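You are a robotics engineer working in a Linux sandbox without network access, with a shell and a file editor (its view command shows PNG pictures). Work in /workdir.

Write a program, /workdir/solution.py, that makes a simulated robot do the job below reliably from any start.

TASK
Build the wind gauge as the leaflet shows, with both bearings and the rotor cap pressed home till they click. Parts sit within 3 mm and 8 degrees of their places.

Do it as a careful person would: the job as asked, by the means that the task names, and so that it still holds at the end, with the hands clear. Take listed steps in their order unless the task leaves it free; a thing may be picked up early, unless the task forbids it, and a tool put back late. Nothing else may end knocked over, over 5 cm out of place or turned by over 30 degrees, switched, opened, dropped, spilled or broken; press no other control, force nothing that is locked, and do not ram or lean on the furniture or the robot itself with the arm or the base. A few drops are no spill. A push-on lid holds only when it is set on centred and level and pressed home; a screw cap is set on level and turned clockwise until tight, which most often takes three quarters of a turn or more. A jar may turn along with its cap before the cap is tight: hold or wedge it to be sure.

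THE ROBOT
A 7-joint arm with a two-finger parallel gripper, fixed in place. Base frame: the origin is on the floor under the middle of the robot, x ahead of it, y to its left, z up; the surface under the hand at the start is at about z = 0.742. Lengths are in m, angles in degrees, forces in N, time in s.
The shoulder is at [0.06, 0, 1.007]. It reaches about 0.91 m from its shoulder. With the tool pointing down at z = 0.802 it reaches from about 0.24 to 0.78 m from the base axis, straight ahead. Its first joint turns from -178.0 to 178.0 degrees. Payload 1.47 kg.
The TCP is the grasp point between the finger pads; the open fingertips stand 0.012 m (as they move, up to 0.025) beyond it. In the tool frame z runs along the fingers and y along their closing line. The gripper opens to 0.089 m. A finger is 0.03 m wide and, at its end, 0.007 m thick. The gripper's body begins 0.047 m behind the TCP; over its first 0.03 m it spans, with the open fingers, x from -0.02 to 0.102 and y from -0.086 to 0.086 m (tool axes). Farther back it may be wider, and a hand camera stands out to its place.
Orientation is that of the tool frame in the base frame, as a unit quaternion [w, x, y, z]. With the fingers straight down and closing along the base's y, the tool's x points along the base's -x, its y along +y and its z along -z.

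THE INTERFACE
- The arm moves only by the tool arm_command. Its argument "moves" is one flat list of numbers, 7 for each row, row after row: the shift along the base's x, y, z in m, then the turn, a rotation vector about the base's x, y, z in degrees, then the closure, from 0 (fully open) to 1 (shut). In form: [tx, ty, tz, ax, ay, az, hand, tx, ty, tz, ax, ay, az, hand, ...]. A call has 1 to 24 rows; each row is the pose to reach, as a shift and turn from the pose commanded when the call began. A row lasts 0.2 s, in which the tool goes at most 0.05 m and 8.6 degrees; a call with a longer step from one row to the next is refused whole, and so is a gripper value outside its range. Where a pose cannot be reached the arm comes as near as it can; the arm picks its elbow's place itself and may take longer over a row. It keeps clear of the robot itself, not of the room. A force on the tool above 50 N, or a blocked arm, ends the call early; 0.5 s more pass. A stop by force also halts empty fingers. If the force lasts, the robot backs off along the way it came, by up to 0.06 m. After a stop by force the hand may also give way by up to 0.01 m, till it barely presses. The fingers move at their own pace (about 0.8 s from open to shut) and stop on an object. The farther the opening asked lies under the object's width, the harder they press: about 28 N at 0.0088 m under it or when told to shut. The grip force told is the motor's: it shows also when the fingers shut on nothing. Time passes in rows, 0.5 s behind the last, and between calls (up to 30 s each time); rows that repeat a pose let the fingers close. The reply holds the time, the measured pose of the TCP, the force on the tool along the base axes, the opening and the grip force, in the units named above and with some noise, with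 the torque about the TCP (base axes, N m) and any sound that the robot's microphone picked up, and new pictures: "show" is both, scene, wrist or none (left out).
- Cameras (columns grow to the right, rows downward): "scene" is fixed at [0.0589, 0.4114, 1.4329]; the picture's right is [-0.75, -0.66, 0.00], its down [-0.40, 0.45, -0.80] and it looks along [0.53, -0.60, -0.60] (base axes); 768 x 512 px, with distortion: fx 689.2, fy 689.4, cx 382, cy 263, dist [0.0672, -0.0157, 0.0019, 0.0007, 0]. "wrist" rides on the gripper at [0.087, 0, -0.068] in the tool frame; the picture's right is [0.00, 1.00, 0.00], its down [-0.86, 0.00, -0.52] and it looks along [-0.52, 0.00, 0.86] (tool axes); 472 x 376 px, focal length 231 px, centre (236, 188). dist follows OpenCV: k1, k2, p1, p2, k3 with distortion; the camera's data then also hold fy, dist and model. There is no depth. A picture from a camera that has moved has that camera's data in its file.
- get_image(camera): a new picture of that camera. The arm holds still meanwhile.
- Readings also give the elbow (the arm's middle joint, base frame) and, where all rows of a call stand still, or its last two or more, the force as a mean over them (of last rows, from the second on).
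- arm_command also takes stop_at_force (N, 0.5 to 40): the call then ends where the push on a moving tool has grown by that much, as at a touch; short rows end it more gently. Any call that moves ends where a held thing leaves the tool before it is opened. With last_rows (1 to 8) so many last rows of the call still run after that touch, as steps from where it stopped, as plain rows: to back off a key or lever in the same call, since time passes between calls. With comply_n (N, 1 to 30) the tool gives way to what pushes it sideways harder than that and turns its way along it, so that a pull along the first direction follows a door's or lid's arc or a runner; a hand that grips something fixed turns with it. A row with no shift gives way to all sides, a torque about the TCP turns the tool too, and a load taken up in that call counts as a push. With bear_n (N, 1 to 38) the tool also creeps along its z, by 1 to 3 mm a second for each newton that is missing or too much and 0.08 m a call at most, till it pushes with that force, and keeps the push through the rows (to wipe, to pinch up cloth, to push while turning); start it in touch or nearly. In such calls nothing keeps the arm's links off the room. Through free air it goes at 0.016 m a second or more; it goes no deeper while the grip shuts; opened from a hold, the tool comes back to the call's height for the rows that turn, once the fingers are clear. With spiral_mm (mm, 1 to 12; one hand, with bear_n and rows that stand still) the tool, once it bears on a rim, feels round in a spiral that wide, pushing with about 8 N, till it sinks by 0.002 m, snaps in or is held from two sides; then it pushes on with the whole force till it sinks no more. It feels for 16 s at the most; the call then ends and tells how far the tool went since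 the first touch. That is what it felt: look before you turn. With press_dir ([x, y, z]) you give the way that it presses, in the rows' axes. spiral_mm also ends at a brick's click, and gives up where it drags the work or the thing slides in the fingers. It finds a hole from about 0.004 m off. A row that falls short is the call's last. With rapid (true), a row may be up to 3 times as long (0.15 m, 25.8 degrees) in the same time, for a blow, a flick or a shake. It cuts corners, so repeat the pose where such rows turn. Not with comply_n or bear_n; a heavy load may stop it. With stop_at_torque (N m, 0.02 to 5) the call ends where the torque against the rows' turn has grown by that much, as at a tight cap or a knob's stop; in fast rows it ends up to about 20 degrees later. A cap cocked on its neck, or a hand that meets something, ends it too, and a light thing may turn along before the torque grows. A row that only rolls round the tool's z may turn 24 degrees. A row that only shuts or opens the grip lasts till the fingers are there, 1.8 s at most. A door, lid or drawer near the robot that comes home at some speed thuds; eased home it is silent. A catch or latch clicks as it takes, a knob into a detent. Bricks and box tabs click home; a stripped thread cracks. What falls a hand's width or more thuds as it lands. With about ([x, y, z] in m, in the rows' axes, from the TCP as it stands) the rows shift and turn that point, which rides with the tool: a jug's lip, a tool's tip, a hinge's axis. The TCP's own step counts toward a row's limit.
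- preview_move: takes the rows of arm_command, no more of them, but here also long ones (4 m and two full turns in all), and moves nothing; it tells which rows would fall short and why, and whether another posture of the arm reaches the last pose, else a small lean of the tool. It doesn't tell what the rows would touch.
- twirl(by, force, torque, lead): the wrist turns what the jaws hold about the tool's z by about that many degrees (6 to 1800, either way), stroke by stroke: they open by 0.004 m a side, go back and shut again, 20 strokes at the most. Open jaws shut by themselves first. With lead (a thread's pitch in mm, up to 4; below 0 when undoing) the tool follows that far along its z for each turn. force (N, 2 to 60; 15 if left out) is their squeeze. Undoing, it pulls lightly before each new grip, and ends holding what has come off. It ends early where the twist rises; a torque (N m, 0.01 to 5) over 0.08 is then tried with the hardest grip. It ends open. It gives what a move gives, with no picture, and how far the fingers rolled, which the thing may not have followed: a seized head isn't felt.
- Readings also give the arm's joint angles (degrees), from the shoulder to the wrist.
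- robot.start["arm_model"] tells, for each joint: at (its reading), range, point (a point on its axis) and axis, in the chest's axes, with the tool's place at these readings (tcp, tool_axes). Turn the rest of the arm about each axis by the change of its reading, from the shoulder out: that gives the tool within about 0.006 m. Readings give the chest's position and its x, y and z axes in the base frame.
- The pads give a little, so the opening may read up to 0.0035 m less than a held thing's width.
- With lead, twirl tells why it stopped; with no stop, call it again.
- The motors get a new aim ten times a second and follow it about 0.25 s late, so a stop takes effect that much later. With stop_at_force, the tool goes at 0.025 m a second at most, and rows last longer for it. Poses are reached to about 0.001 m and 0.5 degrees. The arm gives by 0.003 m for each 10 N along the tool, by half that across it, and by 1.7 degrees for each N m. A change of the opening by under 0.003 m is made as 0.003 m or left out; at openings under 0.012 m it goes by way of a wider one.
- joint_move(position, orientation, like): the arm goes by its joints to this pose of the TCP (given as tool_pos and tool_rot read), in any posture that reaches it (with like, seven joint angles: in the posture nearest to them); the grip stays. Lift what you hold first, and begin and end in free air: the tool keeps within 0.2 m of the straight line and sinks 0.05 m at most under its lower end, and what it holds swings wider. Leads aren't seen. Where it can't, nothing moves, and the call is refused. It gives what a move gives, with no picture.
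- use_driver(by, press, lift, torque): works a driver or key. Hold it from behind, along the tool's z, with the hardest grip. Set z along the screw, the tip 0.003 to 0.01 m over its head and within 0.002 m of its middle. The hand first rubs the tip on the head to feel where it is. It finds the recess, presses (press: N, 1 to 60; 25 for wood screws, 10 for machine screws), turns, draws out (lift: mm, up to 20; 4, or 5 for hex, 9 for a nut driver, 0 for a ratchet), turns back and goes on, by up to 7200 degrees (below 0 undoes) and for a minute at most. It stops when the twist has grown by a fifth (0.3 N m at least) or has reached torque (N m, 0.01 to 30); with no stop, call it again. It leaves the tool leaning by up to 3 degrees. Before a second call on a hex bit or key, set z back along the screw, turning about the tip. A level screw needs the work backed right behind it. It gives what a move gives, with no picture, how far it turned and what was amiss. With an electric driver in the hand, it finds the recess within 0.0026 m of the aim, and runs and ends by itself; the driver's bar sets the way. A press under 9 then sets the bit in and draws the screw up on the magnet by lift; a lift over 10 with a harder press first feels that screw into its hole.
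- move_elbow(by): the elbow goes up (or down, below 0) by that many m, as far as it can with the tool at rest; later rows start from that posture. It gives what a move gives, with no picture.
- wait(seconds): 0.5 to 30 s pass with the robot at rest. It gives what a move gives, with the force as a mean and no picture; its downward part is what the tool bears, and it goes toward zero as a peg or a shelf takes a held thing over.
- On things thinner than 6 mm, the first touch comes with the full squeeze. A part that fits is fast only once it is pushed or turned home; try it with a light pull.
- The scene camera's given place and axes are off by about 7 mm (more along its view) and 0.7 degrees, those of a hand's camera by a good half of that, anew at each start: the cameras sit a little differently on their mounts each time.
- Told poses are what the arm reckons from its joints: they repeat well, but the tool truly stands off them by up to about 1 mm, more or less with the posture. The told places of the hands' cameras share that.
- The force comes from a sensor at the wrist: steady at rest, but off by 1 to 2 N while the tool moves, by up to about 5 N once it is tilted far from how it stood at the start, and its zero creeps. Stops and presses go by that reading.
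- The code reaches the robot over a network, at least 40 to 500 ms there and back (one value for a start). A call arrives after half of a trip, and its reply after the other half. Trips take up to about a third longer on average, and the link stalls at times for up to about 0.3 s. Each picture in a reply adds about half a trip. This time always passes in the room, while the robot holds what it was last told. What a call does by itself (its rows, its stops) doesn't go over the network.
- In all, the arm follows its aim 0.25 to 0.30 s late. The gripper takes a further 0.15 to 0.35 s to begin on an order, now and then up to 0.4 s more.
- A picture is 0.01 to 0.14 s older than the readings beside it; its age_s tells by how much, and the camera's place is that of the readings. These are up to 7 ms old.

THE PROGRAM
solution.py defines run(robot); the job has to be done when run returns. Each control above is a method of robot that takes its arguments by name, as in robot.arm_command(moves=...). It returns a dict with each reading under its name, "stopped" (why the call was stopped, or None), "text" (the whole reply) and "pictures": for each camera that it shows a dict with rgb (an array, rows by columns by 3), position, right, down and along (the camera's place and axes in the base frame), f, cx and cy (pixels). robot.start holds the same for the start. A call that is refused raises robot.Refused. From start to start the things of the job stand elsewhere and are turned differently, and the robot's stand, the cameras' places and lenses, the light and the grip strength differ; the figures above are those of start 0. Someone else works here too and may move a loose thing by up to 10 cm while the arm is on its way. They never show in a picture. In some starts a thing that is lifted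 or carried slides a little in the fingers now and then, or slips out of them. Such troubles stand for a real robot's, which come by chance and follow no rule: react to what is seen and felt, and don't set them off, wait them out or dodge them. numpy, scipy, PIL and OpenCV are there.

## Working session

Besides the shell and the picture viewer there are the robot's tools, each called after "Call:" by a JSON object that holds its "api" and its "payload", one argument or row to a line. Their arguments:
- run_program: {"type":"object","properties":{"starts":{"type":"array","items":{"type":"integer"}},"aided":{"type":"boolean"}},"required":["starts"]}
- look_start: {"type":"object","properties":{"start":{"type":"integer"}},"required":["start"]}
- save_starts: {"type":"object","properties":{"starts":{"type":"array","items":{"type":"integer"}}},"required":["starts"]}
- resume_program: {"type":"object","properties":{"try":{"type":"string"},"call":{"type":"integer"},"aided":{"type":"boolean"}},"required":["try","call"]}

Start 0 reads:
clock: 0.0
tool_pos: [0.2311, -0.4287, 1.0179]
tool_rot: [0.0, 0.0, 1.0, 0.001]
ft_force: [0.0, 0.0, 0.0]
wrist_torque: [0.0, 0.0, 0.0]
width: 0.0888
grip_force: 0.0
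joint angles: [-68.2, -3.0, -0.1, 111.9, 0.0, 71.2, 111.7]
elbow: [0.0739, -0.0341, 1.3018]
chest position: [-0.0, -0.0001, 1.0071]
chest axes: [[1.0, 0.0002, 0.0], [-0.0002, 1.0, 0.0], [0.0, 0.0, 1.0]]
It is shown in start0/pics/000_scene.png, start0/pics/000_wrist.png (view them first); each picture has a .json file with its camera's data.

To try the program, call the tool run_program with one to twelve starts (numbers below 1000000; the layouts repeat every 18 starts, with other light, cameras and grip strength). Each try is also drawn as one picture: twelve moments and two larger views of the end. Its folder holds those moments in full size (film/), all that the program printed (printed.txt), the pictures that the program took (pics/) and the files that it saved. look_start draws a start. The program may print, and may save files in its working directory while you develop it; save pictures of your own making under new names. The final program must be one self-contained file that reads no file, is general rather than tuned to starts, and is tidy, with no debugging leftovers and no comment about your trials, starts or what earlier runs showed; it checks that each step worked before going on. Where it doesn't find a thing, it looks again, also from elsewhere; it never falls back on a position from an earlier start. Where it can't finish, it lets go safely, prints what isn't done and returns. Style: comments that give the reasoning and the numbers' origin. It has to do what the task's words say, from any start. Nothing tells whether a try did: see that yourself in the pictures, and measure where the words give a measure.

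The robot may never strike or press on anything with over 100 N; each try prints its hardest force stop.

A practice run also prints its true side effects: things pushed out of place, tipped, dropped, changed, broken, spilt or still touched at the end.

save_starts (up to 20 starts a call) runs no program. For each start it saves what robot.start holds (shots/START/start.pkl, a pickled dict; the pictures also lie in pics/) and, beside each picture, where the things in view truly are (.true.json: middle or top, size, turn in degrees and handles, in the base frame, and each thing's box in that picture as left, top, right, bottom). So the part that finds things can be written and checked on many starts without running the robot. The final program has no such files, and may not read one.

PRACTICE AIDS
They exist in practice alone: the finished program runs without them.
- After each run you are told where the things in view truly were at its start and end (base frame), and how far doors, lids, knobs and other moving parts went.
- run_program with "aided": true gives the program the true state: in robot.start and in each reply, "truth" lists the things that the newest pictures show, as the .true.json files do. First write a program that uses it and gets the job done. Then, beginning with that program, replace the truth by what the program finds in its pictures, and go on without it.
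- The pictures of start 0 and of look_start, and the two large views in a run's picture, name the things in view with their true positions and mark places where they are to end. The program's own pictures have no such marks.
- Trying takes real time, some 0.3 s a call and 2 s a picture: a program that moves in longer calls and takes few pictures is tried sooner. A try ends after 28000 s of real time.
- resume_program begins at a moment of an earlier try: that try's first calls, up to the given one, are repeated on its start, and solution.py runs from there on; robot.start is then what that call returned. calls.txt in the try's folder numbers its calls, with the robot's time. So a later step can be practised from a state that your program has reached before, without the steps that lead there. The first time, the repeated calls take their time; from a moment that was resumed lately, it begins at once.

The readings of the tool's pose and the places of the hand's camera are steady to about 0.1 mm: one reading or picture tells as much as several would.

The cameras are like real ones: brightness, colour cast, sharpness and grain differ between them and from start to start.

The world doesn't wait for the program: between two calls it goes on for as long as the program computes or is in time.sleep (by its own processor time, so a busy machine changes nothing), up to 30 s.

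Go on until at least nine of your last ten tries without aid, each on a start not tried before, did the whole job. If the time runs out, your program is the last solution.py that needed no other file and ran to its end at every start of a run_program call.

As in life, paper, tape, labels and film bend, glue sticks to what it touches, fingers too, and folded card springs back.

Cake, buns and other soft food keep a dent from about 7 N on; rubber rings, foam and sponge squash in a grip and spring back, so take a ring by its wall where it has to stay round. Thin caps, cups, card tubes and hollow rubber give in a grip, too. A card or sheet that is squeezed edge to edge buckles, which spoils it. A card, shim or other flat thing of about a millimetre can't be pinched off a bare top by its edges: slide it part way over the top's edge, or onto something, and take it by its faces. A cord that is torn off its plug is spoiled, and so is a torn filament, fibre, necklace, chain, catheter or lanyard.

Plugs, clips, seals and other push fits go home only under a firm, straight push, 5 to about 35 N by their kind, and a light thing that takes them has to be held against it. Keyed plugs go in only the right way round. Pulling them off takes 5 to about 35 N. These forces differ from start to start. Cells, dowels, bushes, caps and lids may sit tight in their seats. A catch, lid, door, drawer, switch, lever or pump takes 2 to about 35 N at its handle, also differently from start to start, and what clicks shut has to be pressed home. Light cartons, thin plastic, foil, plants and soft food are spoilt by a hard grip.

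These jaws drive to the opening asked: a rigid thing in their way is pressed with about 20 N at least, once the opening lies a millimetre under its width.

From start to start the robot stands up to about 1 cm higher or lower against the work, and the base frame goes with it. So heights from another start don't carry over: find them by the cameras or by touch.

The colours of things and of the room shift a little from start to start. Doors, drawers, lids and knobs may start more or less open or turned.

```bash
cd /workdir && ls -laR . | head -50 && cat start0/pics/*.json
```

```text
.:
total 16
drwxr-xr-x  4 agent agent 4096 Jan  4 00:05 .
drwxr-xr-x 22 root  root  4096 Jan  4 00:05 ..
drwxr-xr-x  2 agent agent 4096 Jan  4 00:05 pics
drwxr-xr-x  3 agent agent 4096 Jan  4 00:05 start0

./pics:
total 8
drwxr-xr-x 2 agent agent 4096 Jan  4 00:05 .
drwxr-xr-x 4 agent agent 4096 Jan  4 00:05 ..

./start0:
total 12
drwxr-xr-x 3 agent agent 4096 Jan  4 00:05 .
drwxr-xr-x 4 agent agent 4096 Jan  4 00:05 ..
drwxr-xr-x 2 agent agent 4096 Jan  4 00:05 pics

./start0/pics:
total 788
drwxr-xr-x 2 agent agent   4096 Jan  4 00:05 .
drwxr-xr-x 3 agent agent   4096 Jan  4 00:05 ..
-rw-r--r-- 1 agent agent    276 Jan  1  1970 000_scene.json
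-rw-r--r-- 1 agent agent 584317 Jan  1  1970 000_scene.png
-rw-r--r-- 1 agent agent    192 Jan  1  1970 000_wrist.json
-rw-r--r-- 1 agent agent 204783 Jan  1  1970 000_wrist.png
{"position": [0.0589, 0.4114, 1.4329], "right": [-0.7473, -0.6645, 0.0], "down": [-0.3968, 0.4462, -0.8021], "along": [0.533, -0.5994, -0.5972], "f": 689.2, "cx": 382.0, "cy": 263.0, "fy": 689.4, "dist": [0.0672, -0.0157, 0.0019, 0.0007, 0], "model": "radial", "age_s": 0.075}{"position": [0.1452, -0.4306, 1.0848], "right": [0.0, 1.0, 0.0023], "down": [0.8557, -0.0011, 0.5175], "along": [0.5175, 0.002, -0.8557], "f": 231.1, "cx": 236.0, "cy": 188.0, "age_s": 0.031}
```

View /workdir/start0/pics/000_scene.png

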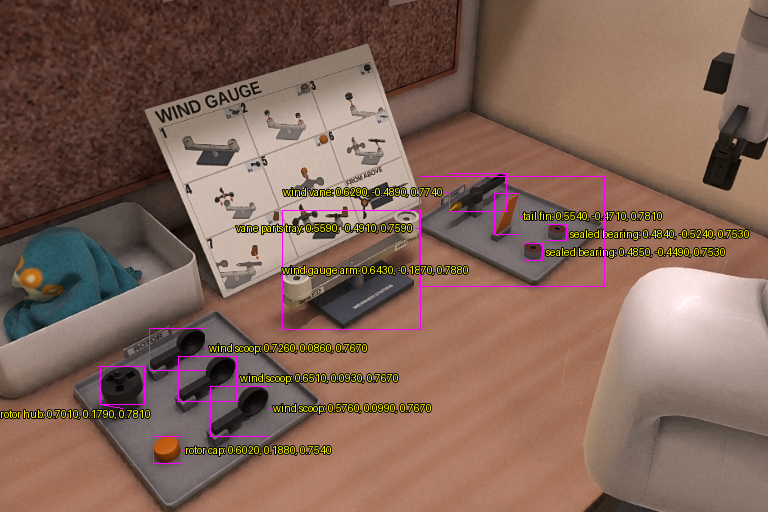

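View /workdir/start0/pics/000_wrist.png

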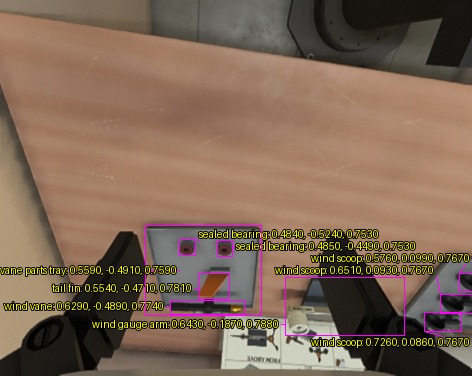

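Call:
{"api": "save_starts", "payload": {
  "starts": [0,1,2,3,4,5,6,7,8,9,10,11,12,13,14,15,16,17]
}}

```text
shots/0: start.pkl, pics/000_scene.true.json, pics/000_wrist.true.json
shots/1: start.pkl, pics/000_scene.true.json, pics/000_wrist.true.json
shots/2: start.pkl, pics/000_scene.true.json, pics/000_wrist.true.json
shots/3: start.pkl, pics/000_scene.true.json, pics/000_wrist.true.json
shots/4: start.pkl, pics/000_scene.true.json, pics/000_wrist.true.json
shots/5: start.pkl, pics/000_scene.true.json, pics/000_wrist.true.json
shots/6: start.pkl, pics/000_scene.true.json, pics/000_wrist.true.json
shots/7: start.pkl, pics/000_scene.true.json, pics/000_wrist.true.json
shots/8: start.pkl, pics/000_scene.true.json, pics/000_wrist.true.json
shots/9: start.pkl, pics/000_scene.true.json, pics/000_wrist.true.json
shots/10: start.pkl, pics/000_scene.true.json, pics/000_wrist.true.json
shots/11: start.pkl, pics/000_scene.true.json, pics/000_wrist.true.json
shots/12: start.pkl, pics/000_scene.true.json, pics/000_wrist.true.json
shots/13: start.pkl, pics/000_scene.true.json, pics/000_wrist.true.json
shots/14: start.pkl, pics/000_scene.true.json, pics/000_wrist.true.json
shots/15: start.pkl, pics/000_scene.true.json, pics/000_wrist.true.json
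shots/16: start.pkl, pics/000_scene.true.json, pics/000_wrist.true.json
shots/17: start.pkl, pics/000_scene.true.json, pics/000_wrist.true.json
```

```bash
cd /workdir && ls -R shots | head -30; nproc; free -g; python3 -c "import cv2,scipy,numpy,sys;print(cv2.__version__,scipy.__version__,numpy.__version__,sys.version)"; pip list 2>/dev/null
```

```text
shots:
0
1
10
11
12
13
14
15
16
17
2
3
4
5
6
7
8
9

shots/0:
pics
start.pkl

shots/0/pics:
000_scene.json
000_scene.png
000_scene.true.json
000_wrist.json
000_wrist.png
2
               total        used        free      shared  buff/cache   available
Mem:               3           0           3           0           0           3
Swap:              0           0           0
4.12.0 1.16.1 2.3.5 3.13.15 (main, Aug  5 2026, 12:25:43) [GCC 15.3.0]
```

```bash
cd /workdir && cat shots/0/pics/000_scene.true.json; echo; cat shots/0/pics/000_wrist.true.json; echo; python3 -c "
import pickle
d=pickle.load(open('shots/0/start.pkl','rb'))
for k,v in d.items():
    if k=='pictures':
        for c,p in v.items(): print(c,{a:(b if a!='rgb' else b.shape) for a,b in p.items()})
    else: print(k,v)
"
```

```text
{"time_s": 0.0, "things": [{"name": "wind gauge arm", "centre": [0.643, -0.187, 0.788], "size": [0.26, 0.11, 0.092], "yaw": -95.0, "tilt": 0, "foot_top_z": [0.742, 0.834], "box": [282, 210, 420, 329]}, {"name": "rotor hub", "centre": [0.701, 0.179, 0.781], "size": [0.048, 0.047, 0.062], "yaw": -95.0, "tilt": 0, "foot_top_z": [0.75, 0.812], "box": [100, 366, 144, 404]}, {"name": "wind scoop", "centre": [0.726, 0.086, 0.767], "size": [0.082, 0.027, 0.042], "yaw": -95.0, "tilt": 0, "foot_top_z": [0.746, 0.788], "box": [149, 328, 205, 370]}, {"name": "wind scoop", "centre": [0.651, 0.093, 0.767], "size": [0.082, 0.027, 0.042], "yaw":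 -95.0, "tilt": 0, "foot_top_z": [0.746, 0.788], "box": [178, 356, 236, 401]}, {"name": "wind scoop", "centre": [0.576, 0.099, 0.767], "size": [0.082, 0.027, 0.042], "yaw": -95.0, "tilt": 0, "foot_top_z": [0.746, 0.788], "box": [210, 386, 269, 436]}, {"name": "wind vane", "centre": [0.629, -0.489, 0.774], "size": [0.161, 0.024, 0.048], "yaw": -91.0, "tilt": 2, "foot_top_z": [0.748, 0.799], "box": [449, 173, 506, 211]}, {"name": "tail fin", "centre": [0.554, -0.471, 0.781], "size": [0.06, 0.003, 0.065], "yaw": -91.0, "tilt": 0, "foot_top_z": [0.749, 0.814], "box": [494, 193, 519, 234]}, {"name": "sealed bearing", "centre": [0.485, -0.449, 0.753], "size": [0.03, 0.03, 0.014], "yaw": -91.0, "tilt": 0, "foot_top_z": [0.746, 0.76], "box": [523, 243, 542, 260]}, {"name": "sealed bearing", "centre": [0.484, -0.524, 0.753], "size": [0.03, 0.03, 0.014], "yaw": -91.0, "tilt": 0, "foot_top_z": [0.746, 0.76], "box": [547, 224, 566, 240]}, {"name": "rotor cap", "centre": [0.602, 0.188, 0.754], "size": [0.03, 0.03, 0.016], "yaw": -95.0, "tilt": 0, "foot_top_z": [0.746, 0.762], "box": [153, 436, 181, 463]}, {"name": "vane parts tray", "centre": [0.559, -0.491, 0.759], "size": [0.22, 0.25, 0.034], "yaw": -91.0, "tilt": 0, "foot_top_z": [0.742, 0.776], "box": [419, 176, 604, 286]}]}
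{"time_s": 0.0, "things": [{"name": "wind gauge arm", "centre": [0.643, -0.187, 0.788], "size": [0.26, 0.11, 0.092], "yaw": -95.0, "tilt": 0, "foot_top_z": [0.742, 0.834], "box": [285, 277, 404, 335]}, {"name": "rotor hub", "centre": [0.701, 0.179, 0.781], "size": [0.048, 0.047, 0.062], "yaw": -95.0, "tilt": 0, "foot_top_z": [0.75, 0.812]}, {"name": "wind scoop", "centre": [0.726, 0.086, 0.767], "size": [0.082, 0.027, 0.042], "yaw": -95.0, "tilt": 0, "foot_top_z": [0.746, 0.788], "box": [424, 312, 461, 331]}, {"name": "wind scoop", "centre": [0.651, 0.093, 0.767], "size": [0.082, 0.027, 0.042], "yaw": -95.0, "tilt": 0, "foot_top_z": [0.746, 0.788], "box": [440, 294, 472, 313]}, {"name": "wind scoop", "centre": [0.576, 0.099, 0.767], "size": [0.082, 0.027, 0.042], "yaw": -95.0, "tilt": 0, "foot_top_z": [0.746, 0.788], "box": [459, 273, 472, 291]}, {"name": "wind vane", "centre": [0.629, -0.489, 0.774], "size": [0.161, 0.024, 0.048], "yaw": -91.0, "tilt": 2, "foot_top_z": [0.748, 0.799], "box": [170, 300, 244, 314]}, {"name": "tail fin", "centre": [0.554, -0.471, 0.781], "size": [0.06, 0.003, 0.065], "yaw": -91.0, "tilt": 0, "foot_top_z": [0.749, 0.814], "box": [198, 273, 229, 298]}, {"name": "sealed bearing", "centre": [0.485, -0.449, 0.753], "size": [0.03, 0.03, 0.014], "yaw": -91.0, "tilt": 0, "foot_top_z": [0.746, 0.76], "box": [217, 240, 232, 256]}, {"name": "sealed bearing", "centre": [0.484, -0.524, 0.753], "size": [0.03, 0.03, 0.014], "yaw": -91.0, "tilt": 0, "foot_top_z": [0.746, 0.76], "box": [179, 239, 195, 255]}, {"name": "rotor cap", "centre": [0.602, 0.188, 0.754], "size": [0.03, 0.03, 0.016], "yaw": -95.0, "tilt": 0, "foot_top_z": [0.746, 0.762]}, {"name": "vane parts tray", "centre": [0.559, -0.491, 0.759], "size": [0.22, 0.25, 0.034], "yaw": -91.0, "tilt":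 0, "foot_top_z": [0.742, 0.776], "box": [145, 225, 261, 315]}]}
stopped None
text clock: 0.0
tool_pos: [0.2311, -0.4287, 1.0179]
tool_rot: [0.0, 0.0, 1.0, 0.001]
ft_force: [0.0, 0.0, 0.0]
wrist_torque: [0.0, 0.0, 0.0]
width: 0.0888
grip_force: 0.0
joint angles: [-68.2, -3.0, -0.1, 111.9, 0.0, 71.2, 111.7]
elbow: [0.0739, -0.0341, 1.3018]
chest position: [-0.0, -0.0001, 1.0071]
chest axes: [[1.0, 0.0002, 0.0], [-0.0002, 1.0, 0.0], [0.0, 0.0, 1.0]]
clock 0.0
tool_pos [0.2311, -0.4287, 1.0179]
tool_rot [0.0, 0.0, 1.0, 0.001]
ft_force [0.0, 0.0, 0.0]
wrist_torque [0.0, 0.0, 0.0]
width 0.0888
grip_force 0.0
joint angles [-68.2, -3.0, -0.1, 111.9, 0.0, 71.2, 111.7]
elbow [0.0739, -0.0341, 1.3018]
chest position [-0.0, -0.0001, 1.0071]
chest axes [[1.0, 0.0002, 0.0], [-0.0002, 1.0, 0.0], [0.0, 0.0, 1.0]]
scene {'position': array([0.0589, 0.4114, 1.4329]), 'right': array([-0.7473, -0.6645,  0.    ]), 'down': array([-0.3968,  0.4462, -0.8021]), 'along': array([ 0.533 , -0.5994, -0.5972]), 'f': 689.2, 'cx': 382.0, 'cy': 263.0, 'fy': 689.4, 'dist': array([ 0.0672, -0.0157,  0.0019,  0.0007,  0.    ]), 'model': 'radial', 'age_s': 0.075, 'rgb': (512, 768, 3)}
wrist {'position': array([ 0.1452, -0.4306,  1.0848]), 'right': array([0.    , 1.    , 0.0023]), 'down': array([ 0.8557, -0.0011,  0.5175]), 'along': array([ 0.5175,  0.002 , -0.8557]), 'f': 231.1, 'cx': 236.0, 'cy': 188.0, 'age_s': 0.031, 'rgb': (376, 472, 3)}
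arm_model {'at': [-68.22, -3.04, -0.06, 111.91, 0.04, 71.23, 111.74], 'range': [[-175.0, 175.0], [-116.0, 118.0], [-175.0, 175.0], [-3.0, 181.0], [-175.0, 175.0], [-95.0, 178.0], [-175.0, 175.0]], 'point': [[0.06, 0.0, 0.0], [0.06, 0.0, 0.0], [0.0542, 0.0144, 0.2926], [0.0736, -0.0343, 0.2954], [0.2028, -0.3586, 0.258], [0.2028, -0.3586, 0.258], [0.231, -0.4291, 0.1608]], 'axis': [[0.0, 0.0, 1.0], [0.9286, 0.3711, 0.0], [-0.0197, 0.0493, 0.9986], [0.929, 0.37, 0.0001], [0.3502, -0.8791, -0.3233], [0.9291, 0.3698, 0.0008], [0.0001, 0.0018, -1.0]], 'slides': [False, False, False, False, False, False, False], 'tcp': [0.231, -0.4288, 0.0111], 'tool_axes': [[-1.0, 0.0007, -0.0001], [0.0007, 1.0, 0.0018], [0.0001, 0.0018, -1.0]]}
```

```bash
cd /workdir && mkdir -p v && python3 -c "
import cv2,numpy as np
for n,rng in enumerate([range(0,6),range(6,12),range(12,18)]):
    ims=[cv2.imread(f'shots/{i}/pics/000_scene.png') for i in rng]
    for i,im in zip(rng,ims): cv2.putText(im,str(i),(10,30),0,1,(0,255,0),2)
    cv2.imwrite(f'v/m{n}.png',np.vstack([np.hstack(ims[i:i+2]) for i in (0,2,4)]))
"
```

```text
(no output)
```

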